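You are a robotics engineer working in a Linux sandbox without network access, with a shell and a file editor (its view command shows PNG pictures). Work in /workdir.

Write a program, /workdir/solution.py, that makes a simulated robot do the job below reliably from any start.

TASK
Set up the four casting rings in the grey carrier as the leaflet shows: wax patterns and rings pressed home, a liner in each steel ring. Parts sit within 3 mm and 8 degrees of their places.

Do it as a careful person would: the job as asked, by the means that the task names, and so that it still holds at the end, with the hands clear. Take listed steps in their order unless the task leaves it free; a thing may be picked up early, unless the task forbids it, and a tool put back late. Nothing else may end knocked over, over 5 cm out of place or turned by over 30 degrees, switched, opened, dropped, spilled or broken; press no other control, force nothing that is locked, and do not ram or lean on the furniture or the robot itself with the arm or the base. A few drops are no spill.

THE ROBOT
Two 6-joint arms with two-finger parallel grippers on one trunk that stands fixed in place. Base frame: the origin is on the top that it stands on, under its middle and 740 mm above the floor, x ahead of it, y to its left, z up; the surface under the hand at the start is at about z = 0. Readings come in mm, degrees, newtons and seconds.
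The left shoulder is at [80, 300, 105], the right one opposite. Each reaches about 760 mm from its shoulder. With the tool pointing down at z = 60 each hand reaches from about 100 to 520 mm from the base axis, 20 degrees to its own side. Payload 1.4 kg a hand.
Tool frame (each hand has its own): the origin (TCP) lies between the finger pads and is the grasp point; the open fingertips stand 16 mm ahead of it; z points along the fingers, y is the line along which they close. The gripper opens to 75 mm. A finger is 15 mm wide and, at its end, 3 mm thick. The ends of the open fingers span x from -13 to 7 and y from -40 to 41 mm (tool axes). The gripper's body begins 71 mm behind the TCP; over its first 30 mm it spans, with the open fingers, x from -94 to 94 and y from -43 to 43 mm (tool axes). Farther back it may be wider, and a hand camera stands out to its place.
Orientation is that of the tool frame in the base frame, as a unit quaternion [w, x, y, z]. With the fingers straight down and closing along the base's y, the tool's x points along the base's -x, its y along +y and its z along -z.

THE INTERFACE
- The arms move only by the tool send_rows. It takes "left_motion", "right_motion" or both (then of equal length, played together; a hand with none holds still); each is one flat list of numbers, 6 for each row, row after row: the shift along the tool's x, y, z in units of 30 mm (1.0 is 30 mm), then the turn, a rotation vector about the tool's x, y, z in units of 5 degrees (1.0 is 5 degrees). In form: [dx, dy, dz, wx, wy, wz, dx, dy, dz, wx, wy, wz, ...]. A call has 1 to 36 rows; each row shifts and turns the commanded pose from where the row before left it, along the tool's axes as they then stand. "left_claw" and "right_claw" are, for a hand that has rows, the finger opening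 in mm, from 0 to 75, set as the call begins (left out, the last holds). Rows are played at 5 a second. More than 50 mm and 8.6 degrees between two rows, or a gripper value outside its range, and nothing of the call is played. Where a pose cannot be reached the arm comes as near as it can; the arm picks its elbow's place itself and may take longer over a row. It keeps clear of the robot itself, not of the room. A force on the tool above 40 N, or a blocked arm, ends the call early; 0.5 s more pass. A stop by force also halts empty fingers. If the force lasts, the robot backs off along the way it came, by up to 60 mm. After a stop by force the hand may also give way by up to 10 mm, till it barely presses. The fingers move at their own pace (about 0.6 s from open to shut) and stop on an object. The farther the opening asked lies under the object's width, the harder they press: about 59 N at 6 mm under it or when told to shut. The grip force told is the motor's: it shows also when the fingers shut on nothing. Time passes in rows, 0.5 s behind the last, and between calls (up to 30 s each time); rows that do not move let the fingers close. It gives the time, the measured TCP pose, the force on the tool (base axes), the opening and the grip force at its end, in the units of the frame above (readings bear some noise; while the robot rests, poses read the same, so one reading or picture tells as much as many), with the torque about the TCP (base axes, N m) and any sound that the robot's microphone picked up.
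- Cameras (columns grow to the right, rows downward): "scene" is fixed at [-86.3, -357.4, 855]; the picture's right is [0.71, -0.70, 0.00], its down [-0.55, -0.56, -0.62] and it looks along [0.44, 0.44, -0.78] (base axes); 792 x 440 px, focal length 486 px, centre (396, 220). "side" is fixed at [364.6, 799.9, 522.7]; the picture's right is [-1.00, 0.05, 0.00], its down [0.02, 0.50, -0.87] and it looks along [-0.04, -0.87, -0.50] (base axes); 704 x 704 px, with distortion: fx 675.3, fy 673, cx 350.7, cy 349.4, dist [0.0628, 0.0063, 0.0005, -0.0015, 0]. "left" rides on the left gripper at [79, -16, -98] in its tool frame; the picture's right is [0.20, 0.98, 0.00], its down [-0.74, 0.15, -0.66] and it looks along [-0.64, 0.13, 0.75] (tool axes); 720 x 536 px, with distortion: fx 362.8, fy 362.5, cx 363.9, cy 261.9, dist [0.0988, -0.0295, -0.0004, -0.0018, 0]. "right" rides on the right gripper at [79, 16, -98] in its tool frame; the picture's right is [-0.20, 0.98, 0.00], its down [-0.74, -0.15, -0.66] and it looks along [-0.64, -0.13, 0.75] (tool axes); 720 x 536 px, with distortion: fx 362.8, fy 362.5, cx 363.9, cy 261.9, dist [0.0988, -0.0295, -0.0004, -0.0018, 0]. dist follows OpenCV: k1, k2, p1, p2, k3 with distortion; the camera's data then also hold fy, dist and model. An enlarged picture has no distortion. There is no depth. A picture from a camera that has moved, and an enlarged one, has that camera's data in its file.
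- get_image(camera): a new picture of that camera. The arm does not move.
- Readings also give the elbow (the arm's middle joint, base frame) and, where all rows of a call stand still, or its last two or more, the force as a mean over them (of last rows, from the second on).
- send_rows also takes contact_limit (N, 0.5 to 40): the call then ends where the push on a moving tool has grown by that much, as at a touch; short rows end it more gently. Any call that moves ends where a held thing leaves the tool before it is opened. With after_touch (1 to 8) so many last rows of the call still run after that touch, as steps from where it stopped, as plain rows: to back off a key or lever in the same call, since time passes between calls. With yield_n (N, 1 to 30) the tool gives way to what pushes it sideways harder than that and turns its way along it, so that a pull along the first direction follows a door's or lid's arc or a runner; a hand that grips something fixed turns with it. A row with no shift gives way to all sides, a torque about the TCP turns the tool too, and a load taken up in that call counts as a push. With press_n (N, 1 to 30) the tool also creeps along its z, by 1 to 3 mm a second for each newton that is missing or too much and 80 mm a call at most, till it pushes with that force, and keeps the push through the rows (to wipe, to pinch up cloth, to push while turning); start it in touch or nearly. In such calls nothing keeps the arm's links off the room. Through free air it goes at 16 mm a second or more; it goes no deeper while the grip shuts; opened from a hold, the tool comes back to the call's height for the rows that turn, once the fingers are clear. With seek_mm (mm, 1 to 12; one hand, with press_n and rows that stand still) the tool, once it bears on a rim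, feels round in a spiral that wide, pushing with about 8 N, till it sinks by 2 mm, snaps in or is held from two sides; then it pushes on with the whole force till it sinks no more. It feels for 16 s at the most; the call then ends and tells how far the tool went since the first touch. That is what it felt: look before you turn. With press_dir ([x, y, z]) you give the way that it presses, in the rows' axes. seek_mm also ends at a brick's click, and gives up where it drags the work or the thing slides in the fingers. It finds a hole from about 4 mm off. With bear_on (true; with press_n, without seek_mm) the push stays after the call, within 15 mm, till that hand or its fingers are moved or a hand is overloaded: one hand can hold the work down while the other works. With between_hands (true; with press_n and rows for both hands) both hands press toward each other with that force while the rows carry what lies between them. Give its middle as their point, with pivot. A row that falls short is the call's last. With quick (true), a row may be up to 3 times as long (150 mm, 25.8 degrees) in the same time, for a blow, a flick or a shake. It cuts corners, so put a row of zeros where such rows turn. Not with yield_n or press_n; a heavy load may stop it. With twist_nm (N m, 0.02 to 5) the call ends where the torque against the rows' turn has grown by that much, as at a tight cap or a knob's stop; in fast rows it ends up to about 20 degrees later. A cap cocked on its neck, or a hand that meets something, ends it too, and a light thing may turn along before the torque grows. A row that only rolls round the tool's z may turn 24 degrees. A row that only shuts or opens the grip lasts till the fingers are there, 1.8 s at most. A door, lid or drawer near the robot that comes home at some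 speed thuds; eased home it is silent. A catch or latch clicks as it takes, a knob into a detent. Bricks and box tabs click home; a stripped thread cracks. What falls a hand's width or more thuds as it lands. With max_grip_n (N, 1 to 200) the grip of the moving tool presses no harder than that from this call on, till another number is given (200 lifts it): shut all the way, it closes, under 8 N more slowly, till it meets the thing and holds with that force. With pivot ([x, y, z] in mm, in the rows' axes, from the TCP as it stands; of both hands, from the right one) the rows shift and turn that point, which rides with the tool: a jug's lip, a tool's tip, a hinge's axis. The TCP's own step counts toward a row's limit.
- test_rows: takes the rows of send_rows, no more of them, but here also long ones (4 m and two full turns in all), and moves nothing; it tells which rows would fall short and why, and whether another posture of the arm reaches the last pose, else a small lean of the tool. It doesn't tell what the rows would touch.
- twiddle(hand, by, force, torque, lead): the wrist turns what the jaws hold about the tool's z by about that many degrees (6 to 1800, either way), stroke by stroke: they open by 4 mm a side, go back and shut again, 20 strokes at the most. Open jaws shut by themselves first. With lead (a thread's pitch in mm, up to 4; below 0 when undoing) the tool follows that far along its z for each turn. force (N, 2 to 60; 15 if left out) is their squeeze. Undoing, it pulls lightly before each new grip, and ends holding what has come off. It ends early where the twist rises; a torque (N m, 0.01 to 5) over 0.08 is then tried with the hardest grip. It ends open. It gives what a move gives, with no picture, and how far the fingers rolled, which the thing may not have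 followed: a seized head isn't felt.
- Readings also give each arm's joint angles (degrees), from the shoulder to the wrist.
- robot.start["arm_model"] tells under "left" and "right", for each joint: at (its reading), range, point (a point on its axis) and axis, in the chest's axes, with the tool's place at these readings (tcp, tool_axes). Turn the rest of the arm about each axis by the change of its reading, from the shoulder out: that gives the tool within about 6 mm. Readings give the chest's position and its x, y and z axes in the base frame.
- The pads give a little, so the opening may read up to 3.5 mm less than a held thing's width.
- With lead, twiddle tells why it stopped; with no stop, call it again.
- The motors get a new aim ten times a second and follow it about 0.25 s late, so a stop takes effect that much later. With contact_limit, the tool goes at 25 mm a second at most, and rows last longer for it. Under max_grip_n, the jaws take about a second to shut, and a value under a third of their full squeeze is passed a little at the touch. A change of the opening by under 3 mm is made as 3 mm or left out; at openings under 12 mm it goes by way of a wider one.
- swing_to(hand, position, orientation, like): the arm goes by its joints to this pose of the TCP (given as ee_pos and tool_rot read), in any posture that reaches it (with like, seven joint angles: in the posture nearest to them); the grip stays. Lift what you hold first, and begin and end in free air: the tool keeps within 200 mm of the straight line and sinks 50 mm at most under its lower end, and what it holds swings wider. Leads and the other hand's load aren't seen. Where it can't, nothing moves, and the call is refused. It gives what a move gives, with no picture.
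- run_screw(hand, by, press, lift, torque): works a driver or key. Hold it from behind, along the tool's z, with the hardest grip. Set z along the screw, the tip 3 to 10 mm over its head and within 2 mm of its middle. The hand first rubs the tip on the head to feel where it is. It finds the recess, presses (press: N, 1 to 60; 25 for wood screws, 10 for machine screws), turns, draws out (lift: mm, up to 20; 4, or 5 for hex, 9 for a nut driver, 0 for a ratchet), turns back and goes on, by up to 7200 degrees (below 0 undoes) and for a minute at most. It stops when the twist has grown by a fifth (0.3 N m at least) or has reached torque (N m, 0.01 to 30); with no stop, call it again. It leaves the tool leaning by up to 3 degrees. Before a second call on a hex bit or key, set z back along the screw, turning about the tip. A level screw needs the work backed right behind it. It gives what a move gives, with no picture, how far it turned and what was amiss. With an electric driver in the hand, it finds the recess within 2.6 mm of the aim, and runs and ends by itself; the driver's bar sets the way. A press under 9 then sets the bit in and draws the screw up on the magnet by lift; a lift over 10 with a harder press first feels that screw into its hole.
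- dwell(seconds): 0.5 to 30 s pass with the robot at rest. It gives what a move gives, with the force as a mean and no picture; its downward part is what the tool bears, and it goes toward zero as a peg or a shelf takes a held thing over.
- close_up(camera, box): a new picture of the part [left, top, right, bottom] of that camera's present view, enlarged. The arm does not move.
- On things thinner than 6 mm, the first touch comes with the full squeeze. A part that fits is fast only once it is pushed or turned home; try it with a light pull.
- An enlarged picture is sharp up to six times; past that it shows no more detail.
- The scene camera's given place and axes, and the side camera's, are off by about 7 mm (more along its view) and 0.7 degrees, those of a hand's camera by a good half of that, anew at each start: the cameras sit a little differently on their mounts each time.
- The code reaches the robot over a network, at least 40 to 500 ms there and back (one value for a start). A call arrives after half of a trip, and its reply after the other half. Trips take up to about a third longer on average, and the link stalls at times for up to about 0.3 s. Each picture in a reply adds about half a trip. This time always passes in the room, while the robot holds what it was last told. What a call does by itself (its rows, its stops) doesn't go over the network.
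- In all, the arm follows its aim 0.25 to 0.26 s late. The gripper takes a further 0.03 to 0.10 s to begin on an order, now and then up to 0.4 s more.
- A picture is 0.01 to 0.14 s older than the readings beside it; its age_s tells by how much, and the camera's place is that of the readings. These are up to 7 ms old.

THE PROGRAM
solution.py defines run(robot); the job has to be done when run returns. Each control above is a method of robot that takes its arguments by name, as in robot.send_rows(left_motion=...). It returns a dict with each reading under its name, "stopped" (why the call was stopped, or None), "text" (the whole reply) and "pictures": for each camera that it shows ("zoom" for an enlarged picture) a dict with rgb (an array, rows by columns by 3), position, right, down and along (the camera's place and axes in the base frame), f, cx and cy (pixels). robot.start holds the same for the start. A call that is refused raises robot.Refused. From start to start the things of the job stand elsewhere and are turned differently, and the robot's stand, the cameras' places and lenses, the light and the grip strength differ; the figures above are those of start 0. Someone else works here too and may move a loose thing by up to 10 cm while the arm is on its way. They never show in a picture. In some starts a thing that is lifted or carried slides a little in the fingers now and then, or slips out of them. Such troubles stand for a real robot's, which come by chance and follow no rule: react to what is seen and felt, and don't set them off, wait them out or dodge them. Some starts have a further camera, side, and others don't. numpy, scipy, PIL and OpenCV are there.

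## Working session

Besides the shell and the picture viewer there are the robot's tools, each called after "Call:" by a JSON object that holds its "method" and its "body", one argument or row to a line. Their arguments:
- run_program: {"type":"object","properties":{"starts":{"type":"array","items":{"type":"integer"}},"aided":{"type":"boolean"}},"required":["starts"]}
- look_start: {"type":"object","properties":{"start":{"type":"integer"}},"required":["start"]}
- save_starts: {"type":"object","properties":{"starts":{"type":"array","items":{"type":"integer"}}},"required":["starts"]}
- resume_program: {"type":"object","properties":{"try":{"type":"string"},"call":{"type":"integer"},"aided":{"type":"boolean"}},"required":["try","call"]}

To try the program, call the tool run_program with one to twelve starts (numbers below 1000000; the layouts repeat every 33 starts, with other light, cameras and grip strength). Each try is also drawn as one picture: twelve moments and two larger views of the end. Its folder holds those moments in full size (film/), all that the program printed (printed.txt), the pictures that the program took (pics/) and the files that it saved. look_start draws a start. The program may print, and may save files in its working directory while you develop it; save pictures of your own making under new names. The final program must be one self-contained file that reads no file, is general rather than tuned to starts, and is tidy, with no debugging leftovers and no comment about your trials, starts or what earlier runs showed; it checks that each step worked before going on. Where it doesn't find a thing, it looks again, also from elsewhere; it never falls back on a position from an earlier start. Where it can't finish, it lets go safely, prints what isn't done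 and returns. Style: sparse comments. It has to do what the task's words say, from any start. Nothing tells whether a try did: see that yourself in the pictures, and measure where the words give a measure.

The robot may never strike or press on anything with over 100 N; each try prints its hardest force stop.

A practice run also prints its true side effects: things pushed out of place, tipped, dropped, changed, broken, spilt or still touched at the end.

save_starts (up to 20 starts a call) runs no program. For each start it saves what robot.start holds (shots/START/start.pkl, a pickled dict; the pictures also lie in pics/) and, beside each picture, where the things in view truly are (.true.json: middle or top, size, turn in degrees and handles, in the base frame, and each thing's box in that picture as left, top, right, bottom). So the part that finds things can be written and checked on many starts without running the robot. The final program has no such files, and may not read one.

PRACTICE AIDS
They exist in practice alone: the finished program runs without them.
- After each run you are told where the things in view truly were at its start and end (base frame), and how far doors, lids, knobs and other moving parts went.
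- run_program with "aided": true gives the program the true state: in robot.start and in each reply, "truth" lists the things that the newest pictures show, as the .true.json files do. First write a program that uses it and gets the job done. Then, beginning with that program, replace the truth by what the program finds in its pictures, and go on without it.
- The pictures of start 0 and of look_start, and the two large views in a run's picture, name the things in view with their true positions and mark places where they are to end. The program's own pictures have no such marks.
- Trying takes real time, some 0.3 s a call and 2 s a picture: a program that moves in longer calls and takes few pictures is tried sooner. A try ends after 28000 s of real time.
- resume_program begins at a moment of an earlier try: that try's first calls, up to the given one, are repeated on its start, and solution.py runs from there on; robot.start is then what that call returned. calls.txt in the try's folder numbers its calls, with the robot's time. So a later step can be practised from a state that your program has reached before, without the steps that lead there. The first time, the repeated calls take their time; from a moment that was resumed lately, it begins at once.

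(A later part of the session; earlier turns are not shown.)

```bash
cd /workdir; cat src/d_things.py
```

```text
# ---------------------------------------------------------------- the things on the table

def tube(radius, wall, height):
    return Shape(circles=[(0, 0, z, r) for r in (radius, radius - wall) for z in (height, 0)],
                 walls=[(radius, 0, radius, height)], solids=[(radius - wall, radius, 0, height)])


def sprue_base(radius):
    return Shape(circles=[(0, 0, 17, radius), (0, 0, 22, 5.6), (0, 0, 0, radius), (0, 0, 17, radius - 2.5),
                          (0, 0, 22, 3.55)], walls=[(radius, 0, radius, 17), (11, 4.7, 5.6, 22)],
                 solids=[(radius - 2.5, radius, 0, 17), (0, radius, 0, 4.7), (0, 5.6, 0, 22), (0, 8, 0, 14)])


def wax_pattern(colour, count, spread):
    """A stem with a ball, and large and small crowns in turn around it."""
    crowns = [(turn(Z, k * 2 * np.pi / count) @ shift(spread, 0, 32.7), np.array([(4.5, 5, 3.1), (3.3, 4.3, 3.1)][k % 2]), 3.3)
              for k in range(count)]
    shape = Shape(circles=[(0, 0, .2, 1.2)], walls=[(2, 1.5, 2, 17)], solids=[(0, 1.2, .2, 2), (0, 2, 1.5, 19)],
                  lumps=crowns + [(shift(z=21.2), np.array([3.9, 3.9, 4.1]), 1.9)], colour=colour)
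    shape.radius, shape.height, shape.crowns = 5 + .77 * spread, 36, np.array([T[:3, 3] for T, _, _ in crowns])
    shape.balls = np.array([(0, 0, 2, 2), (0, 0, 10, 2), (0, 0, 21, 4)] + [(*crown, 4.5) for crown in shape.crowns])
    return shape


class Part:
    def __init__(self, kind, pocket, name, colour, shape, rests):
        """rests lists the poses in which the part can lie on the table, with its middle over the origin."""
        self.kind, self.pocket, self.name, self.colour, self.shape = kind, pocket, name, colour, shape
        self.rests, self.pose, self.trouble = rests, None, 'what it goes into is not ready'
        self.placed = self.seen = self.snapped = self.doubted = self.done = False
        self.frame, self.clearance, self.cleared = 32 if kind == 'pattern' else 52, 9, 0
        self.soft = kind != 'pattern' and 'steel' not in name
        self.middle, self.squash = shape.height / 2 * UP, np.eye(4)

    @property
    def centre(self):
        return apply(self.pose, self.middle)

    @property
    def opening(self):
        return min(75, 2 * (self.shape.radius + self.clearance))

    @property
    def underside(self):
        """The height of the lowest point."""
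        if self.kind == 'pattern':
            return (apply(self.pose, self.shape.balls[:, :3])[:, 2] - self.shape.balls[:, 3]).min()
        _, outer, bottom, top = self.shape.solids.T
        return (self.pose[2, 3] + self.pose[2, 2] * np.array([bottom, top]) - outer * np.sin(lean(self.pose))).min()

    def distance(self, points):
        p = apply(inv(self.pose), points.reshape(-1, 3)).reshape(points.shape)
        if self.kind == 'pattern':
            return (length(p[..., None, :] - self.shape.balls[:, :3]) - self.shape.balls[:, 3]).min(-1)
        height = 18 if self.kind == 'base' else self.shape.height
        return slab_distance(length(p[..., :2]) - self.shape.radius, abs(p[..., 2] - height / 2) - height / 2)

    def is_gone(self, views):
        """Whether pictures show bare table where the part was."""
        if self.kind == 'pattern':
            points = apply(self.pose, grid([-3, 0, 3], [-3, 0, 3], [21, 31]))
        else:
            points = apply(self.pose @ turn(Z, np.arange(6) * np.pi / 3), grid([self.shape.radius - 4], [0], [4, 13]))
        empty, seen = emptiness(views, points.reshape(-1, 3))
        return empty.sum() > .8 * seen.sum()

    def hides(self, eye, points):
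        rays = unit(eye - points)
        along = ((self.centre - points) * rays).sum(-1)
        hidden = length(points + np.maximum(along, 0)[:, None] * rays - self.centre) < 42
        steps = np.maximum(along[hidden, None] + np.arange(-40, 40, 1.2), 1.5)
        marched = apply(inv(self.pose), (points[hidden, None] + rays[hidden, None] * steps[..., None]).reshape(-1, 3))
        hidden[hidden] = self.shape.contains(marched, .4).reshape(steps.shape).any(-1)
        return hidden


class Carrier:
    name = 'carrier'
    shape = Shape(circles=DISCS.circles + [(*POCKETS[c], 14, BASE_RADII[c] + .75) for c in COLOURS],
                  lines=[((75 * s, -60, 14), (75 * s, 60, 14)) for s in (-1, 1)]
                  + [((-62, 73 * s, 14), (62, 73 * s, 14)) for s in (-1, 1)])

    def __init__(self, pose):
        self.pose = pose

    def distance(self, points):
        p = apply(inv(self.pose), points.reshape(-1, 3)).reshape(points.shape)
        return slab_distance(abs(p[..., 0]) - 75, abs(p[..., 1]) - 73, p[..., 2] - 14)

    def hides(self, eye, points):
        return self.distance(points) < 1


def slab_distance(*gaps):
    gaps = np.stack(gaps, -1)
    return length(np.maximum(gaps, 0)) + np.minimum(gaps.max(-1), 0)


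def parts_list():
    """The parts in the order of the leaflet's steps."""
    def lying(height, tilt, middle):
        return shift(z=height) @ turn(Y, tilt * DEG) @ shift(z=-middle)

    parts = [Part('base', c, c + ' sprue base', c, sprue_base(BASE_RADII[c]), [np.eye(4)]) for c in COLOURS]
    parts += [Part('pattern', c, c + ' wax pattern', c, wax_pattern(c, count, spread),
                   [lying(1.7 + 18 * np.cos(tilt * DEG), tilt, 18)])
              for c, count, spread, tilt in zip(COLOURS, (1, 2, 3, 4), (0, 6.2, 7.7, 9.3), (87, 87, 77, 72))]
    for kind, pocket, name, colour, radius, wall, height in [
            ('ring', 'red', 'small steel ring', 'grey', 17, 1.5, 54),
            ('ring', 'green', 'green silicone ring', 'green', 20, 2.9, 54),
            ('ring', 'yellow', 'yellow silicone ring', 'yellow', 22.5, 2.9, 54),
            ('ring', 'blue', 'large steel ring', 'grey', 25, 1.5, 54),
            ('liner', 'red', 'small ring liner', 'grey', 14.7, 1.5, 50),
            ('liner', 'blue', 'large ring liner', 'grey', 22.7, 1.5, 50)]:
        parts.append(Part(kind, pocket, name, colour, tube(radius, wall, height),
                          [np.eye(4), lying(radius, 90, height / 2)]))
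    return parts


def mean_over_views(views, points, judge):
    """The mean of judge(view, selection) over the views that show each point."""
    total, count = np.zeros(len(points)), np.zeros(len(points))
    for view in views:
        weight = view.shows(points) * np.clip(2.4 - length(points - view.eye) / 250, 0, 1)
        if weight.any():
            total[weight > 0] += weight[weight > 0] * judge(view, weight > 0)
            count += weight
    return total / (count + .7)


def colour_score(views, colour, points):
    return mean_over_views(views, points, lambda view, k: view.sample(view.colour(colour), view.project(points[k])))


def likeness(views, part, T, slack):
    """How well the pictures agree with a part at each of many poses that may be slack mm off."""
    def sides(view, k, z, aside):
        across = unit(np.cross(T[k, :3, 2], T[k, :3, 3] - view.eye))
        return apply(T[k], z[:, None] * UP) + aside[:, None] * across[:, None]

    def rims(view, k):
        out, along = spokes(12)
        r, _, _, top = part.shape.walls[0]
        points = apply(T[k], np.vstack([r * out + z * UP for _, _, z, r in part.shape.circles[:2]]))
        points = np.hstack([points, sides(view, k, *grid(np.array([.2, .5, .8]) * top, [-r, r]).T)])
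        tangents = np.vstack([along, along, [UP] * 6]) @ np.swapaxes(T[k, :3, :3], 1, 2)
        return view.agreement(points, tangents, slack).mean(-1)

    def stem(view, k):
        z, aside, worth = np.array([(2, 0, 2), (6, 0, 1), (10, 0, 1), (14, 0, 1), (18, 0, 1), (21, 2, 1), (21, -2, 1),
                                    (26, 0, 1), (-3.5, 0, -2)]
                                   + [(z, aside, -1.2) for z in (1, 7, 13) for aside in (-4.5, 4.5)]).T
        return view.sample(view.colour(part.colour), view.project(sides(view, k, z, aside))) @ worth / 9

    return mean_over_views(views, apply(T, part.middle / 2), stem if part.kind == 'pattern' else rims)


def candidates(views, part, places, count):
    """The likeliest resting poses of a part over some places on the table, each with a score."""
    found = []
    for rest in part.rests:
        upright = lean(rest) == 0
        probe = apply(rest, part.middle) + (UP * 8 if part.kind == 'base' else 0)
        kept = places if upright and part.colour == 'grey' else \
            places[colour_score(views, part.colour, places + probe) > (.5 if part.colour == 'grey' else .3)]
        yaws = np.arange(0, 1 if upright else 360 if part.kind == 'pattern' else 180, 9) * DEG
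        poses = (shift(*kept.T)[:, None] @ turn(Z, yaws) @ rest).reshape(-1, 4, 4)
        scores, centres = likeness(views, part, poses, 2), apply(poses, part.middle)
        for _ in range(count):
            if not (scores > .12).any():
                break
            score, T, centre = scores.max(), poses[scores.argmax()], centres[scores.argmax()]
            scores[length(centres - centre) < 15] = 0
            if part.kind != 'pattern':
                near = sorted((v for v in views if v.shows(centre)), key=lambda view: length(view.eye - centre))[:7]
                T = fit(near, part.shape, T, shift(*centre), [4, 4, 1, .02, .02, .15], (4, 3, 2, 1.5), 3.)[0]
                score = support(near, part.shape, T, 1)
            found.append((score, T))
    return sorted(found, key=lambda pair: -pair[0])


def best_spin(views, part, T, screens=()):
    """The pose turned about the part's own axis so that its crowns agree with the pictures."""
    poses = T @ turn(Z, np.arange(0, 360 if part.kind == 'pattern' else 1, 10) * DEG)
    return max(poses, key=lambda pose: support(views, part.shape, pose, 1.3, screens))


def measure(views, part, spread, screens):
    """Finds a part on the table from a rough pose. Gives its pose and a score."""
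    x, pivot = np.zeros(6), shift(*part.centre)
    for scale in (1, .6, .3):
        trials = x + rng.normal(size=(1200, 6)) * scale
        scores = likeness(views, part, nudged(part.pose, trials * spread, pivot), 2.5 * scale) - .008 * (trials ** 2).sum(-1)
        x = trials[np.argsort(-scores)[:8]].mean(0)
    T = best_spin(views, part, nudged(part.pose, x * spread, pivot), screens)
    T, _ = search(views, part.shape, T, shift(*apply(T, part.middle)), spread / 2, screens, finest=1.)
    return search(views, part.shape, best_spin(views, part, T, screens), shift(*apply(T, part.middle)), spread / 3, screens, 1., 1.)


class Leaflet:
    WIDTH, HEIGHT, LEAN = 420, 265, .53

    def __init__(self, pose):
        self.pose = pose

    def distance(self, points):
        x, y, z = np.moveaxis(apply(inv(self.pose), points.reshape(-1, 3)).reshape(points.shape), -1, 0)
        return slab_distance((self.LEAN * z - x) / np.hypot(1, self.LEAN), abs(y) - self.WIDTH / 2, z - self.HEIGHT) - 3


def emptiness(views, points):
    """For each point, how many pictures show bare table through it, and how many show it at all."""
    empty, seen = np.zeros((2, len(points)))
    for view in views:
        near = np.flatnonzero(abs(points - view.eye)[:, :2].max(-1) < 520)
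        pixels = view.project(points[near])
        shown = view.sample(view.robot_depth(), pixels) > 1e5
        table = cv2.erode(view.colour('table').astype(np.uint8), np.ones((3, 3))) > 0
        empty[near] += shown & view.sample(table, pixels)
        seen[near] += shown
    return empty, seen


def footprint_scores(views, poses, inside, outside):
    """For each pose of a footprint, how well the table is covered inside it and bare outside."""
    low, high = poses[:, :2, 3].min(0) - 240, poses[:, :2, 3].max(0) + 240
    xs, ys = (np.arange(a, b, 2.) for a, b in zip(low, high))
    empty, seen = emptiness(views, grid(xs, ys, [0.]))
    covered = (np.clip(1 - 6 * empty / (seen + .1), -1, 1) * (seen > 0)).reshape(len(xs), -1)
    return sum(sign * ndimage.map_coordinates(covered, ((apply(poses, point)[:, :2] - low) / 2).T, order=0)
               for points, sign in ((inside, 1), (outside, -1)) for point in points)


def find_leaflets(views):
    half = Leaflet.WIDTH / 2
    inside = np.vstack([grid([3, 30], np.linspace(3 - half, half - 3, 12), [0]),
                        grid([10, 20, 40], [3 - half, half - 3], [0])])
    outside = np.vstack([grid([-3, -8], np.linspace(-half, half, 12), [0]),
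                         grid([10, 20, 40], [-3 - half, half + 3], [0])])
    x, y, yaw = grid(np.arange(420, 620, 3), np.arange(-700, 750, 4), np.arange(-15, 16) * DEG).T
    poses, leaflets = shift(x, y) @ turn(Z, yaw), []
    scores = footprint_scores(views, poses, inside, outside)
    while scores.max() > 15:
        k = scores.argmax()
        leaflets.append(Leaflet(poses[k]))
        scores[abs(y - y[k]) < Leaflet.WIDTH] = 0
    return leaflets


def track_carrier(views, last):
    """The carrier's rough pose, somewhere around its last one."""
    x, y, yaw = grid(np.arange(-130, 131, 2.5), np.arange(-130, 131, 2.5), np.arange(-30, 31, 2) * DEG).T
    poses, along = shift(x, y) @ last @ turn(Z, yaw), np.linspace(-58, 58, 9)
    inside, outside = (np.vstack([grid([-75 - gap, 75 + gap], along, [0]), grid(along, [-73 - gap, 73 + gap], [0])])
                       for gap in (-2, 4))
    scores = footprint_scores(views, poses, inside, outside)
    x, y, yaw = (v[scores > scores.max() - 1.5].mean() for v in (x, y, yaw))
    return shift(x, y) @ last @ turn(Z, yaw)


class Clutter:
    """Whatever else stands on the table: the space that no picture shows to be empty."""
    STEP, CORNER = 5., np.array([-60., -520., 2.])

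    def __init__(self, views):
        shape = (146, 270, 22)
        points = self.CORNER + self.STEP * grid(*map(np.arange, shape))
        empty, seen = (a.reshape(shape) for a in emptiness(views, points))
        solid, points = empty < np.clip(.25 * seen, .5, 3.5), points.reshape(*shape, 3)
        solid[..., 3:] = np.logical_and.accumulate(solid[..., 3:], -1)
        self.ground, self.bare = points[..., 0, :] * [1, 1, 0], ~solid[..., 0]
        self.table = ndimage.binary_closing(np.pad(self.bare, 10), iterations=9)[10:-10, 10:-10]
        crowded = (self.ground[..., 1] < -100) & (self.ground[..., 0] > 130)
        self.height = (solid * points[..., 2]).max(-1) * (self.table | crowded)
        self.height = np.where(self.ground[..., 0] < 130, np.minimum(self.height, 5), self.height)
        self.explain([])

    def explain(self, things):
        """Takes known things off the map."""
        for thing in things:
            margin = 8 if isinstance(thing, Part) else 18
            self.height *= np.minimum(*(thing.distance(self.ground + z * UP) for z in (4, 15))) > margin
        blobs = ndimage.label(ndimage.binary_opening(self.height > 0, np.ones((3, 3))))[0]
        large = (blobs > 0) & (np.bincount(blobs.ravel())[blobs] > 30)
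        self.height = ndimage.grey_opening(self.height, (2, 2)) * ndimage.binary_dilation(large)
        self.field = ndimage.distance_transform_edt(np.arange(40) * self.STEP > self.height[..., None] - 1) * self.STEP

    def carve(self, views):
        """Lowers the map where closer pictures show bare table through it."""
        taken = self.height > 0
        levels = self.CORNER[2] + self.STEP * np.arange(22)
        empty, _ = emptiness(views, (self.ground[taken][:, None] + levels[:, None] * UP).reshape(-1, 3))
        self.height[taken] = (levels * (empty.reshape(-1, 22) == 0) * (levels <= self.height[taken][:, None])).max(-1)
        self.explain([])

    def cells(self, points):
        return np.moveaxis((points - self.CORNER) / self.STEP, -1, 0)

    def on_table(self, points):
        return ndimage.map_coordinates(self.table, self.cells(points)[:2], order=0)

    def distance(self, points):
        return ndimage.map_coordinates(self.field, self.cells(points), order=1, mode='nearest') - self.STEP / 2
```

```bash
cd /workdir; cat src/e_world.py
```

```text
# ---------------------------------------------------------------- the room and the ways through it

MAST = np.array([(0, 0, 15, 58)] + [(-.28 * z, 0, z, 42) for z in range(60, 700, 35)], float)
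ARM_FOOT = np.array([(60, 300, z, 52) for z in (20, 65)], float)
TIPS = 24


class World:
    def __init__(self, robot):
        self.robot = robot
        self.arms = [Arm(robot, name) for name in ('left', 'right')]
        self.arms[1].partner, self.arms[0].partner = self.arms
        self.parts, self.leaflets, self.clutter, self.carrier = parts_list(), [], None, None
        self.views, self.in_doubt = [], False

    def loose(self, ignore=()):
        """The parts whose place is known and that no hand holds."""
        return [p for p in self.parts if p.pose is not None and p not in ignore and all(p is not a.held for a in self.arms)]

    def robot_balls(self, arm):
        """All of the robot that does not belong to this arm's moving links."""
        other = arm.partner
        return np.vstack([MAST, ARM_FOOT, ARM_FOOT * [1, -1, 1, 1], other.balls(other.q, other.width, load=False)])

    def look(self, arm, point=None, half=None):
        other = arm.partner
        fingers = place_balls(other.tool, finger_balls(FINGER_FILLING, other.width))
        return View(arm, np.vstack([self.robot_balls(arm), fingers, arm.balls(arm.q, arm.width)[-14:]]), point, half)

    def apart(self, balls, arm, q):
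        """The distance between balls and an arm at given joint angles."""
        theirs = arm.balls(q, arm.width)
        mine, theirs = (b[..., np.r_[0:52:5, 52:b.shape[-2]], :] for b in (balls, theirs))
        return (length(mine[..., None, :3] - theirs[:, :3]) - mine[..., None, 3] - theirs[:, 3]).min((-1, -2))

    def room(self, arm, q, width, ignore=(), load=True, alone=False):
        """The least distance between an arm and everything else. Fingertips may touch the table and the carrier."""
        balls = arm.balls(q, width, load)
        p, r = balls[..., :3], balls[..., 3]
        x, y, z = np.moveaxis(p, -1, 0)
        if self.clutter is None:
            gap = np.minimum.reduce([(455 + .5 * z - x) * .89, z - np.clip(60 - .5 * (y + 100), 60, 100), 720 - abs(y)])
        else:
            gap = np.minimum(z, self.carrier.distance(p)) + 4 + 16 * (np.arange(z.shape[-1]) < TIPS)
            for thing in [self.clutter] + self.leaflets + self.loose(ignore):
                gap = np.minimum(gap, thing.distance(p))
        gap, other = np.minimum((gap - r)[..., :-3].min(-1), arm.body_gap(q, balls) / 2), arm.partner
        return gap if alone else np.minimum(gap, self.apart(balls, other, other.q) - 15 - arm.shyness)

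    def margins(self, arm, q, width):
        """The room, and the height over anything that may have been put on the table unseen."""
        balls = arm.balls(q, width)[..., :-5, :]
        return np.stack([self.room(arm, q, width), (balls[..., 2] - balls[..., 3]).min(-1) - 32], -1)

    def route(self, arm, goal, width):
        """Joint waypoints to a goal, with margins that may shrink only near either end."""
        start = arm.q
        ends = np.array([start, goal])
        levers = np.array([500, 500, 400, 280, 220, 150.])
        at_ends = self.margins(arm, ends, width)

        def passable(a, b):
            q = np.linspace(a, b, int(length((b - a) * levers) / 25) + 3)
            away = length((q[:, None] - ends) * levers)[..., None]
            return (self.margins(arm, q, width) > np.minimum(18, (at_ends - 2 + .1 * away).min(1))).all()

        if passable(start, goal):
            return [goal]
        trees = [[start]], [[goal]]
        for k in range(400):
            t = (k % 2, rng.uniform())[k > 11]
            T = arm.tool_at(start + t * (goal - start))
            q = arm.joints_for(shift(z=rng.uniform(20, 100)) @ T) if k < 12 else \
                start + t * (goal - start) + rng.normal([0, -8, -12, 0, 0, 0], 6 + k / 20) * DEG * [1, 1, 1, 1.5, 1.5, 2]
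            q = np.clip(q, arm.low + 3 * DEG, arm.high - 3 * DEG)
            if np.isnan(q).any() or self.margins(arm, q, width).min() < (18, 10)[k % 3 == 2]:
                continue
            found = []
            for tree in trees:
                near = sorted(tree, key=lambda path: length((path[-1] - q) * levers))[:2]
                path = next((path for path in [tree[0]] + near if passable(path[-1], q)), None)
                if path:
                    tree.append(path + [q])
                    found.append(path)
            if len(found) == 2:
                return found[0][1:] + [q] + found[1][::-1]
        raise Setback('no free way')

    def travel(self, arm, goal, width=None):
        if np.isnan(goal).any():
            raise Setback('out of reach')
        arm.follow(self.route(arm, goal, arm.width if width is None else max(width, arm.width)), width=width, hold=2)

    def park(self, arm):
        goal = np.array([55 * arm.side, -25, 5, -12, 0, 0]) * DEG
        if abs(arm.q - goal).max() > 4 * DEG:
            self.travel(arm, goal)

    def sees(self, arm, q, points, width=0.):
        """Which points the camera would see from these joint angles."""
        camera = arm.tool_at(q) @ arm.lens_pose()
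        p = apply(inv(camera), points)
        inside = (abs(p[:, 0]) < .85 * p[:, 2]) & (p[:, 1] > -.62 * p[:, 2]) & (p[:, 1] < .25 * p[:, 2])
        own = arm.balls(q, width)
        balls = np.vstack([np.delete(own, np.s_[69:76], 0), self.robot_balls(arm)])
        inside[inside] = ~blocked(camera[:3, 3], points[inside], balls + [0, 0, 0, 2])
        return inside, camera[:3, 3]

    def survey_poses(self, arm, count):
        """Joint angles from which the camera covers this arm's half of the table."""
        points = grid(np.arange(0, 601, 30), np.arange(-90, 750 if arm.side > 0 else 420, 30) * arm.side, [10.])
        q = rng.uniform([-100, -60, -50, -50, -40, -112], [100, 50, 45, -5, 40, 112], (2500, 6)) * DEG
        T = arm.tool_at(q)
        q = q[(T[:, 2, 3] > 110) & (T[:, 2, 3] < 300) & ((T @ arm.mount)[:, 2, 2] < -.45)]
        q = q[self.room(arm, q, 0) > 30]
        worth = []
        for pose in q:
            seen, eye = self.sees(arm, pose, points)
            reach = length(points - eye)
            worth.append(seen * np.clip((520 - reach) / 150, 0, 1) * np.clip((eye[2] / reach - .5) / .2, 0, 1))
        worth, wanted, chosen = np.array(worth), np.ones(len(points)), []
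        for _ in range(count):
            best = (worth @ wanted).argmax()
            wanted *= 1 - .65 * worth[best]
            worth[abs(q - q[best]).max(-1) < 15 * DEG] = 0
            chosen.append(q[best])
        return chosen

    def tour(self, arm, poses):
        """Takes a whole picture at each of the poses."""
        poses, views = list(poses), []
        while poses:
            q = poses.pop(int(length((np.array(poses) - arm.q) * [2, 1, 1, 1, 1, 1]).argmin()))
            try:
                self.travel(arm, q, 0)
                views.append(self.look(arm))
            except Setback:
                continue
        self.views += views
        return views

    def survey(self):
        self.views = []
        for arm in self.arms:
            self.tour(arm, self.survey_poses(arm, 10 if arm.side > 0 else 7))
            self.park(arm)

    def target_poses(self, arm, point, count, taken):
        """Joint angles that differ as much as may be and all see a point."""
        corners, q = point + grid([-60, 0, 60], [-60, 0, 60], [0]), np.zeros((0, 6))
        for far in (300, 300, 400, 520, 700):
            more = look_poses(arm, point, (.65 * far, far), 4000)
            more = more[arm.tool_at(more)[:, 2, 3] < 280][:500]
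            q = np.vstack([q] + [pose for pose in more[self.room(arm, more, 0) > 28]
                                 for seen, eye in [self.sees(arm, pose, corners)]
                                 if seen.all() and eye[2] > .3 * length(eye - point)])
            if len(q) > 4 * count:
                break
        chosen = []
        for _ in range(min(count, len(q))):
            others = np.array(taken + chosen or [arm.q])
            chosen.append(q[length((q[:, None] - others) * [2, 1.5, 1.5, 1, 1, .6]).min(-1).argmax()])
        return chosen

    def balance(self):
        """Takes each camera's colour cast from the table, and where it sees its own fingertips."""
        points = grid(np.arange(120, 430, 10), np.arange(-280, 300, 10), [0.])
        for arm in self.arms:
            views = [view for view in self.views if view.arm is arm]
            if views:
                samples = [view.sample(view.chroma(), view.project(points))[view.shows(points)] for view in views]
                arm.cast = (np.median(np.vstack(samples), 0) - TABLE_CHROMA).astype(np.float32)
                arm.fingertip = find_fingertip(views)
        for view in self.views:
            view.cache = {}

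    def sight_carrier(self, views):
        return [(view, inv(view.pose) @ T) for view in views for T in [find_discs(view)] if T is not None]

    def get_bearings(self):
        """Looks over the whole table and calibrates both arms on the carrier. Gives the carrier's pose."""
        for arm in self.arms:
            arm.swing(np.r_[arm.q[0], 0, 0, -20 * DEG, 0, arm.q[5]])
        for arm in self.arms:
            self.park(arm)
        for _ in range(3):
            self.survey()
            self.balance()
            sightings = self.sight_carrier(self.views)
            if not sightings:
                continue
            carrier, misses = calibrate(self.arms, sightings)
            for arm in self.arms:
                taken = []
                for count in (3, 8, 4, 4):
                    if sum(view.arm is arm for view, _ in sightings) < 11 or len(taken) < 8:
                        poses = self.target_poses(arm, carrier[:3, 3], count, taken)
                        sightings += self.sight_carrier(self.tour(arm, poses))
                        carrier, misses = calibrate(self.arms, sightings)
                        taken += poses
                self.park(arm)
            if len(misses) > 9 and np.percentile(misses, 80) < 5:
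                for view in self.views:
                    view.update()
                return carrier
        raise Setback('the carrier was not found')

    def map_table(self):
        self.carrier = Carrier(self.get_bearings())
        self.leaflets, self.clutter = find_leaflets(self.views), Clutter(self.views)
        self.find(self.parts, self.views)
        self.clutter.explain([self.carrier] + self.leaflets + self.loose())

    def remap(self):
        """Looks over the table again, for the carrier and for the parts that are not where they were."""
        for arm in self.arms:
            self.park(arm)
        self.survey()
        self.move_carrier(max((self.fit_carrier(pose) for pose in (self.carrier.pose, track_carrier(self.views, self.carrier.pose))),
                              key=lambda pair: pair[1])[0])
        lost = [part for part in self.parts if not part.placed and (part.pose is None or part.is_gone(self.views))]
        self.clutter = Clutter(self.views)
        self.find(lost, self.views)
        note('found', [(p.name, None if p.pose is None else p.centre) for p in lost])
        self.clutter.explain([self.carrier] + self.leaflets + self.loose())

    def fit_carrier(self, pose):
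        self.move_carrier(pose)
        near = sorted(self.views, key=lambda view: length(view.eye - pose[:3, 3]) + 1e3 * ~view.shows(pose[:3, 3]))[:5]
        pose, _ = search(near, self.carrier.shape, pose, pose, [4, 4, .01, 1e-4, 1e-4, .02], self.loose(), 3.)
        note('carrier', pose[:2, 3], support(near, self.carrier.shape, pose, 1.5, self.loose()))
        return pose, support(near, self.carrier.shape, pose, 1.5, self.loose())

    def move_carrier(self, pose):
        for part in self.parts:
            if part.placed:
                part.pose = pose @ inv(self.carrier.pose) @ part.pose
        self.carrier.pose = pose

    def find(self, parts, views):
        """Searches pictures for parts, wherever nothing else is known to be."""
        for part in parts:
            part.pose = None
        places = grid(np.arange(-30, 660, 3.), np.arange(-400, 800, 3.), [0.])
        places = places[self.clutter.on_table(places)]
        for patterns in (False, True):
            for thing in [self.carrier] + self.leaflets + self.loose():
                places = places[thing.distance(places + 10 * UP) > 3]
            found = [(score, part, T) for part in parts if (part.kind == 'pattern') == patterns
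                     for score, T in candidates(views, part, places, 3)]
            for score, part, T in sorted(found, key=lambda entry: -entry[0]):
                free = all(other.distance(apply(T, part.middle) * [1, 1, .5]) > 3 for other in self.loose())
                if part.pose is None and score > .25 and free:
                    part.pose = T

    def viewpoints(self, arm, point, size, subject):
        """Joint angles from which the camera sees around a point, the rays to the camera, and how good each view is."""
        q, eyes, around = [], [], point + grid([-size, 0, size], [-size, 0, size], [0])
        for near, far in ((150, 250), (220, 340), (320, 520)):
            more = look_poses(arm, point, (near, far), 5000, (-60, 35))[:700]
            for pose in more[self.margins(arm, more, 0).min(-1) > 14][:250]:
                seen, eye = self.sees(arm, pose, around)
                if seen.sum() > 7:
                    q, eyes = q + [pose], eyes + [eye]
            if len(q) > 25:
                break
        if not q:
            raise Setback('it cannot be seen')
        eyes = np.array(eyes)
        rays = around + unit(eyes[:, None] - around) * np.arange(20, 260, 9.)[:, None, None, None]
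        hidden = np.any([thing.distance(rays) < 2 for thing in self.leaflets + self.loose(subject) + [self.clutter]], (0, 1))
        return np.array(q), eyes, -length(eyes - point) / 600 - 1.5 * hidden.mean(-1)

    def two_sides(self, point, size, subject):
        """Brings a camera to two places from which it sees a point well, and yields its arm at each."""
        arm = min(self.arms, key=lambda arm: length(arm.shoulder[:3, 3] - point))
        self.park(arm.partner)
        q, eyes, worth = self.viewpoints(arm, point, size, subject)
        rays = unit(eyes - point)
        first = (worth + rays[:, 2] - length(q - arm.q) / 15).argmax()
        second = (worth + length(np.cross(rays, rays[first])) + .6 * rays[:, 2] - length(q - q[first]) / 12).argmax()
        for k in (first, second):
            self.travel(arm, q[k], 0)
            yield arm
```

```bash
cd /workdir; sed -n 1,290p src/f_job.py
```

```text
# ---------------------------------------------------------------- planning

PAD = np.array([0., 0., 9.])
SPINS = np.arange(0, 360, 10) * DEG
# The height in a part's own frame at which it is gripped.
GRIP = {'base': 15.5, 'pattern': 32, 'ring': 36, 'liner': 42}
# Heights over the table: a part's foot once home, the mouth that it enters, its foot on arrival and when let go.
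SEAT = {'base': 8.4, 'pattern': 20.1, 'ring': 13.9, 'liner': 13.9}
MOUTH = {'base': 14, 'pattern': 30.4, 'ring': 25.4, 'liner': 67.9}
ARRIVAL = {'base': 40, 'pattern': 56, 'ring': 72, 'liner': 88}
RELEASE = {'base': 8.4, 'pattern': 23.6, 'ring': 17, 'liner': 67.9}
# How far over its seat a part's foot may stand for a push from above to take it home.
PROUD = {'base': 4, 'pattern': 7.5, 'ring': 7, 'liner': 42}


def grasps(part, pose):
    """Tool poses that take a part, the part's pose in the tool for each, and how much each is disliked."""
    pad = np.array([-3., 0, 12]) if part.kind == 'pattern' else PAD
    if lean(pose) < 40 * DEG:
        tilts = {'base': (0, 15, 30), 'pattern': (0, 20, 40), 'ring': (0, 15, 30, 45), 'liner': (0, 15, 30)}[part.kind]
        yaws, tilts = grid(SPINS, np.unique(np.outer([-1, 1], tilts))).T
        tools = pose @ tool_pose(GRIP[part.kind] * UP, yaws, tilts * DEG) @ shift(*-pad)
        return tools, inv(tools) @ pose, abs(tilts) / 5 + 25 * abs(tools[:, 2, 1])
    if part.kind == 'pattern':
        ends, tilts = pose[None], (-45, -30, -15, 0, 15, 30, 34, 38, 42, 46)
    else:
        ends, tilts = np.array([pose, pose @ shift(z=part.shape.height) @ turn(X, np.pi)]), (0, 15, 30, 34, 38, 42, 46)
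    end, way, tilt, roll = grid(range(len(ends)), (1, -1), tilts, (0, -15, 15)).T
    ends, points = ends[end], apply(ends[end], GRIP[part.kind] * UP)
    yaws = np.arctan2(way * ends[:, 1, 2], way * ends[:, 0, 2])
    tools = tool_pose(points, yaws, way * tilt * DEG, roll * DEG) @ shift(*-pad)
    if part.kind == 'pattern':
        tips = place_balls(tools, finger_balls(FINGER, part.opening - 8))
        tools[:, 2, 3] += np.maximum(points[:, 2] - 14, 0) + .7 - (tips[..., 2] - tips[..., 3]).min(-1)
    stem_hidden = (part.kind == 'pattern') * np.maximum(tilt + 87 - lean(pose) / DEG - 36, 0)
    return tools, inv(tools) @ ends, 9 * (roll != 0) + stem_hidden / 3


def pressing_width(part):
    """The opening at which the fingertips bear on a part's crowns or on either side of its rim."""
    if part.kind == 'pattern':
        return max(0, 2 * part.shape.crowns[0, 0] - 3)
    inner, outer = part.shape.solids[0, :2]
    return inner + outer - (5 if part.kind == 'liner' else 3)


class Planner(World):
    def holder(self, part):
        """The thing that a part goes into."""
        kind = 'ring' if part.kind == 'liner' else 'base'
        return self.carrier if part.kind == 'base' else next(p for p in self.parts if (p.kind, p.pocket) == (kind, part.pocket))

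    def seat(self, part):
        return shift(*apply(self.carrier.pose, (*POCKETS[part.pocket], 0))[:2], SEAT[part.kind])

    def ease(self, arm, tools, width, ignore, rises=(0, 25, 55), leeway=0):
        """The room that an arm has while it comes down to each tool pose; below zero where it can't."""
        q = np.array([arm.joints_for(shift(z=rise) @ tools) for rise in rises])
        ease = np.minimum((arm.slack(q).min(0) / DEG - 3) * 2, 15)
        for poses in q:
            if (ease > 0).any():
                room = self.room(arm, poses[ease > 0], width, ignore, False, True)
                ease[ease > 0] = np.minimum(ease[ease > 0], room + leeway)
        return np.where(ease > 0, ease, -99)

    def fitting(self, arm, part, in_hand):
        """The best tool pose for setting a held part into its seat, and the room there."""
        tools = shift(*self.seat(part)[:2, 3], RELEASE[part.kind]) @ turn(Z, SPINS) @ inv(in_hand)
        ease = self.ease(arm, tools, 2 * part.shape.radius + 10, [part, self.holder(part)], (0, 30, 65))
        k = (ease - 2 * abs(np.nan_to_num(arm.joints_for(tools)[:, 4]))).argmax()
        return tools[k], ease[k]

    def pressing(self, part):
        """The arm, the tool pose and the point of the tool for pressing on a part in its seat."""
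        yaws, tilts = grid(SPINS, [0, -12, 12, -25, 25]).T
        tips = np.c_[1 - 4.5 * np.sign(tilts), 0 * tilts, 16 + 0 * tilts]
        tools = tool_pose(apply(self.seat(part), part.shape.height * UP), yaws, tilts * DEG) @ shift(*-tips.T)
        inside = [p for p in self.parts if p.pocket == part.pocket]
        worth = np.array([self.ease(arm, tools, pressing_width(part), inside, (-5, 30)) - abs(tilts) / 3
                          - length(np.nan_to_num(arm.joints_for(tools)) * [1, 0, 0, 0, 0, 2]) for arm in self.arms])
        if worth.max() < -50:
            raise Setback('no room to press on it')
        if part.kind == 'pattern':
            crowns = part.shape.crowns @ part.pose[:3, :3].T
            for side in (-1, 1):
                fingertips = side * part.shape.crowns[0, 0] * tools[:, None, :2, 1]
                worth -= 2 * length(fingertips - (crowns - crowns.mean(0))[:, :2]).min(-1)
        side, k = np.unravel_index(worth.argmax(), worth.shape)
        return self.arms[side], tools[k], tips[k]

    def plan(self, part, aside, clearance, leeway=0):
        """The arm and the grasp for a part, and a move on the table that must come first, if any. None if there is no way."""
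        known, part.clearance = {}, clearance

        def fitting_ease(arm, in_hand):
            key = arm.name, *np.round(in_hand[:3, 2] * 20), *np.round(inv(in_hand)[2, 3:])
            if key not in known:
                known[key] = self.fitting(arm, part, in_hand)[1] if in_hand[2, 2] < -.45 else -99
            return known[key]

        def direct(pose, most=np.inf):
            tools, holds, costs = grasps(part, pose)
            options = []
            for arm in self.arms:
                ease = np.array([fitting_ease(arm, hold) if cost < most else -99 for hold, cost in zip(holds, costs)], float)
                ease[ease > 0] = np.minimum(ease[ease > 0], self.ease(arm, tools[ease > 0], part.opening, [part]))
                worth = np.where(ease > 2.5, ease - costs, -99)
                options.append((worth.max(), arm, tools[worth.argmax()], holds[worth.argmax()]))
            return max(options, key=lambda option: option[0])

        worth, *choice = (-99,) if aside else direct(part.pose)
        best = (worth + 5, *choice, None)
        if best[0] < 14:
            tools, holds, costs = grasps(part, part.pose)
            takes = [(arm, self.ease(arm, tools, part.opening, [part], leeway=leeway)) for arm in self.arms]
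            most = max((ease - costs).max() for _, ease in takes)
            for move in self.free_moves(part):
                if best[0] > most - 1:
                    break
                worth = max(direct(move @ part.pose, 8)[0], -12)
                for arm, ease in takes:
                    k = np.flatnonzero((ease > 1) & (ease - costs + worth - 15 > best[0]))
                    both = np.minimum(ease[k], self.ease(arm, move @ tools[k], part.opening, [part])) - costs[k]
                    if len(k) and both.max() + worth - 15 > best[0]:
                        best = (both.max() + worth - 15, arm, tools[k[both.argmax()]], holds[k[both.argmax()]], move)
        if best[0] < -50:
            return None
        note('plan', part.name, 'worth %.1f' % best[0], best[1].name, 'tilt %.0f' % (lean(best[2] @ DOWN) / DEG), 'roll %.0f' % (np.arcsin(best[2][2, 1]) / DEG), best[4] is not None, clearance, leeway)
        return best[1:]

    def free_moves(self, part):
        """Moves in the table's plane that bring a part to a free place."""
        places = np.c_[rng.uniform([170, -200], [440, 330], (3000, 2)), np.zeros(3000)]
        places[:, 1] += max(0, self.carrier.pose[1, 3] - 200)
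        things = [self.carrier, self.clutter] + self.leaflets + self.loose([part])
        room = np.min([thing.distance(places + z * UP) for thing in things for z in (10, 30)], 0)
        places = places[(room > part.shape.radius + 28) & self.clutter.on_table(places)][:240]
        moves = shift(*places.T) @ turn(Z, rng.uniform(0, 2 * np.pi, len(places))) @ shift(*-part.centre[:2])
        return moves @ shift(z=-max(0, part.underside - 2))


# ---------------------------------------------------------------- the job

class Job(Planner):
    def inspect(self, part):
        """Measures a part on the table from two sides."""
        views = []
        for arm in self.two_sides(part.centre, 22, [part]):
            views.append(self.look(arm, part.centre, part.frame))
            if self.clutter.distance(part.centre[None])[0] < 70:
                self.clutter.carve([self.look(arm, part.centre, 130)])
        tilt = .25 if part.kind == 'pattern' else .02
        for doubt in (1, 3):
            pose, score = measure(views, part, np.array([4, 4, 2, tilt, tilt, .2]) * doubt, self.loose([part]))
            show('inspect', views, part, pose, score, apply(pose, part.middle), lean(pose) / DEG)
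            if score > .43:
                part.pose = pose
                return
        part.pose = None
        raise Setback('it is not where it was')

    def pick(self, arm, part, tool):
        self.park(arm.partner)
        self.travel(arm, arm.joints_for(shift(z=55) @ tool), part.opening)
        view = self.look(arm, part.centre, part.frame)
        pose, score = search([view], part.shape, part.pose, shift(*part.centre), [2, 2, .7, .01, .01, .03],
                             self.loose([part]), 2.)
        show('pregrasp', [view], part, pose, score)
        if score < .36:
            raise Setback('it has moved')
        tool = shift(*(apply(pose, part.middle) - part.centre) * [1, 1, part.kind != 'pattern']) @ tool
        part.pose = pose
        ok = arm.line_up(tool, PAD, 7, 1.)
        rest = arm.lower(PAD, apply(tool, PAD)[2])
        note('grasp miss', ok, untwist(inv(tool) @ arm.tool) * [1, 1, 1, 57, 57, 57], rest)
        if rest > 5:
            raise Setback('the fingers met something')
        arm.grip(0, 2 if part.soft else 14 if part.kind == 'pattern' else 30)
        arm.play([arm.aim], hold=2)
        note('width', arm.width, 2 * part.shape.radius)
        if not .7 * part.shape.radius < arm.width < 2 * part.shape.radius + 6:
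            raise Setback('the grip missed it')
        arm.held, arm.in_hand, arm.taken_at = part, inv(arm.tool) @ part.pose, arm.tool
        arm.in_hand[1, 3] -= apply(arm.in_hand, GRIP[part.kind] * UP)[1]
        arm.rise(55)
        if part.kind != 'pattern':
            view = self.look(arm, apply(arm.tool @ arm.in_hand, part.middle), 45)
            self.in_fingers(arm, [view], arm.tool, np.array([2, 1, 2, .03, .06, .03]))

    def in_fingers(self, arm, views, tool, spread):
        """Measures the held part, which may have slid in the fingers."""
        part = arm.held
        if part.soft:
            across = np.r_[arm.in_hand[1, :2], 0, 0]
            part.squash = np.eye(4) - np.outer(across, across) * max(0, 1 - (arm.width + 1.3) / 2 / part.shape.radius)
        start, pivot = tool @ arm.in_hand @ part.squash, tool @ shift(*apply(arm.in_hand, GRIP[part.kind] * UP))
        pose, score = search(views, part.shape, start, pivot, spread, self.loose(), 1.3)
        if score < .68:
            slid = search(views, part.shape, start, pivot, np.maximum(spread, [4, 1, 4, .04, .14, .04]), self.loose(), 2.5)
            pose, score = slid if slid[1] > score + .05 else (pose, score)
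        if score < .4:
            swung = hunt(views, part.shape, start, pivot, [6, 2, 6, .08, .3, .08], self.loose())
            pose, score = swung if swung[1] > score + .1 else (pose, score)
        pose = pose @ inv(part.squash)
        show('held', views, part, pose, score, untwist(inv(pivot) @ pose @ inv(arm.in_hand) @ inv(tool) @ pivot) * [1, 1, 1, 57, 57, 57], screens=self.loose())
        if score < .3:
            raise Setback('it cannot be made out in the fingers')
        arm.in_hand, part.pose = inv(tool) @ pose, pose

    def anchored(self, arm, part, height):
        """A picture of a part's place, its camera set right by the thing that the part goes into; None if that is not seen."""
        holder, mouth = self.holder(part), np.r_[self.seat(part)[:2, 3], MOUTH[part.kind]]
        view = self.look(arm, mouth + height * UP, 62 if part.kind == 'base' else 48)
        screens, tilt = self.loose([holder]) + [self.carrier] * (part.kind != 'base'), .003 if part.kind == 'base' else .015
        if arm.held or arm.partner.held:
            screens.append(part)
        near = arm.anchor is not None and length(arm.anchor.eye - view.eye) < 50
        before, found = shift(*arm.anchor.offset) if near else np.eye(4), []
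        for doubt in (.4, 1, 3)[not near:]:
            spread = np.array([2, 2, 2, tilt, tilt, .005]) * doubt
            pose, score = search([view], holder.shape, before @ holder.pose, before @ shift(*mouth), spread, screens, 1 + .5 * doubt)
            found.append((score - .04 * doubt, score, pose))
            if score > .65:
                break
        _, score, pose = max(found, key=lambda entry: entry[0])
        view.offset = apply(pose @ inv(holder.pose), mouth) - mouth
        show('anchor', [view], holder, pose, score, view.offset, screens=screens)
        view.pose = shift(*-view.offset) @ view.pose
        arm.anchor = view if score > .38 else None
        return arm.anchor

    def call_witness(self, arm, part, tool):
        """Brings the other hand's camera to where it sees from the side how a part is set in. Gives its arm, or None."""
        other, mouth = arm.partner, np.r_[self.seat(part)[:2, 3], MOUTH[part.kind]]
        hover = shift(z=mouth[2] - RELEASE[part.kind] + 5) @ tool
        try:
            q, eyes, worth = self.viewpoints(other, mouth, 14, [p for p in self.parts if p.pocket == part.pocket])
            rays = unit(mouth - eyes)
            worth += length(np.cross(rays, unit(mouth - (hover @ arm.mount)[:3, 3]))) - 1.5 * abs(rays[:, 2] + .55)
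            hand = np.vstack([place_balls(hover, finger_balls(FINGER_FILLING, arm.width)),
                              arm.balls(arm.joints_for(hover), arm.width, load=False)]) + [0, 0, 0, 2]
            foot = mouth + grid([-.8, 0, .8], [-.8, 0, .8], [0, 1]) * [part.shape.radius, part.shape.radius, 22]
            worth -= [2 * blocked(eye, foot, hand).mean() for eye in eyes]
            for rise in (0, 35, 65):
                worth[~(self.apart(other.balls(q, 0), arm, arm.joints_for(shift(z=rise) @ tool)) > 35)] = -9
            if worth.max() > -8:
                self.travel(other, q[worth.argmax()], 0)
                note('witness', eyes[worth.argmax()] - mouth, worth.max())
                return other
        except Setback:
            pass
        return None

    def sight(self, arm, witness, height=5, spread=(1.2, 1, 1.2, .02, .03, .02)):
        """Measures the held part against its place. Gives the shift from the pictures to the arm's reckoning."""
        part = arm.held
        part.pose = arm.tool @ arm.in_hand
        views = [self.anchored(each, part, height) for each in (arm, witness) if each]
        if not views[0]:
            self.in_doubt = True
            raise Setback('its place is not where it was')
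        self.in_fingers(arm, [view for view in views if view], shift(*-views[0].offset) @ arm.tool, spread)
        return views[0].offset

    def upright(self, arm, place):
        """The tool pose nearest to the present one that holds the part upright at a place."""
        axis = (arm.tool @ arm.in_hand)[:3, 2]
        tool = twist(np.r_[0, 0, 0, unit(np.cross(axis, UP)) * np.arccos(min(axis[2], 1))]) @ arm.tool
        return shift(*place - (tool @ arm.in_hand)[:3, 3]) @ tool

    def enter(self, arm, witness, attempt):
        """Lines the held part up and lowers it in, a liner only to the mouth. Tells whether it may be let go."""
        part = arm.held
        mouth = np.r_[self.seat(part)[:2, 3], MOUTH[part.kind]]
        tolerance = .45 if part.kind in ('base', 'liner') else .7
        # The foot comes down along an arc, which crosses the axis at the first of these depths and ends at the second.
        crossing, depth = {'pattern': (2.5, mouth[2] - RELEASE['pattern']), 'liner': (0, 0)}.get(part.kind, (0, 5))
        height = crossing + (3 if part.kind == 'liner' else 4.5)
        for _ in range(5):
            offset = self.sight(arm, witness)
            foot, goal = arm.in_hand[:3, 3], self.upright(arm, mouth + offset - crossing * UP)
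            note('off hover', untwist(inv(arm.hover(goal, foot, height) @ arm.in_hand) @ arm.tool @ arm.in_hand) * [1, 1, 1, 57, 57, 57])
            if arm.line_up(goal, foot, height, tolerance + .15, tries=0) and lean(part.pose) < 3 * DEG:
                break
            arm.line_up(goal, foot, height, tolerance)
        rest = arm.lower(foot, mouth[2] + offset[2] - depth)
        note('lowered', rest, apply(arm.tool, foot) - offset - mouth)
        offset = self.sight(arm, witness)
```

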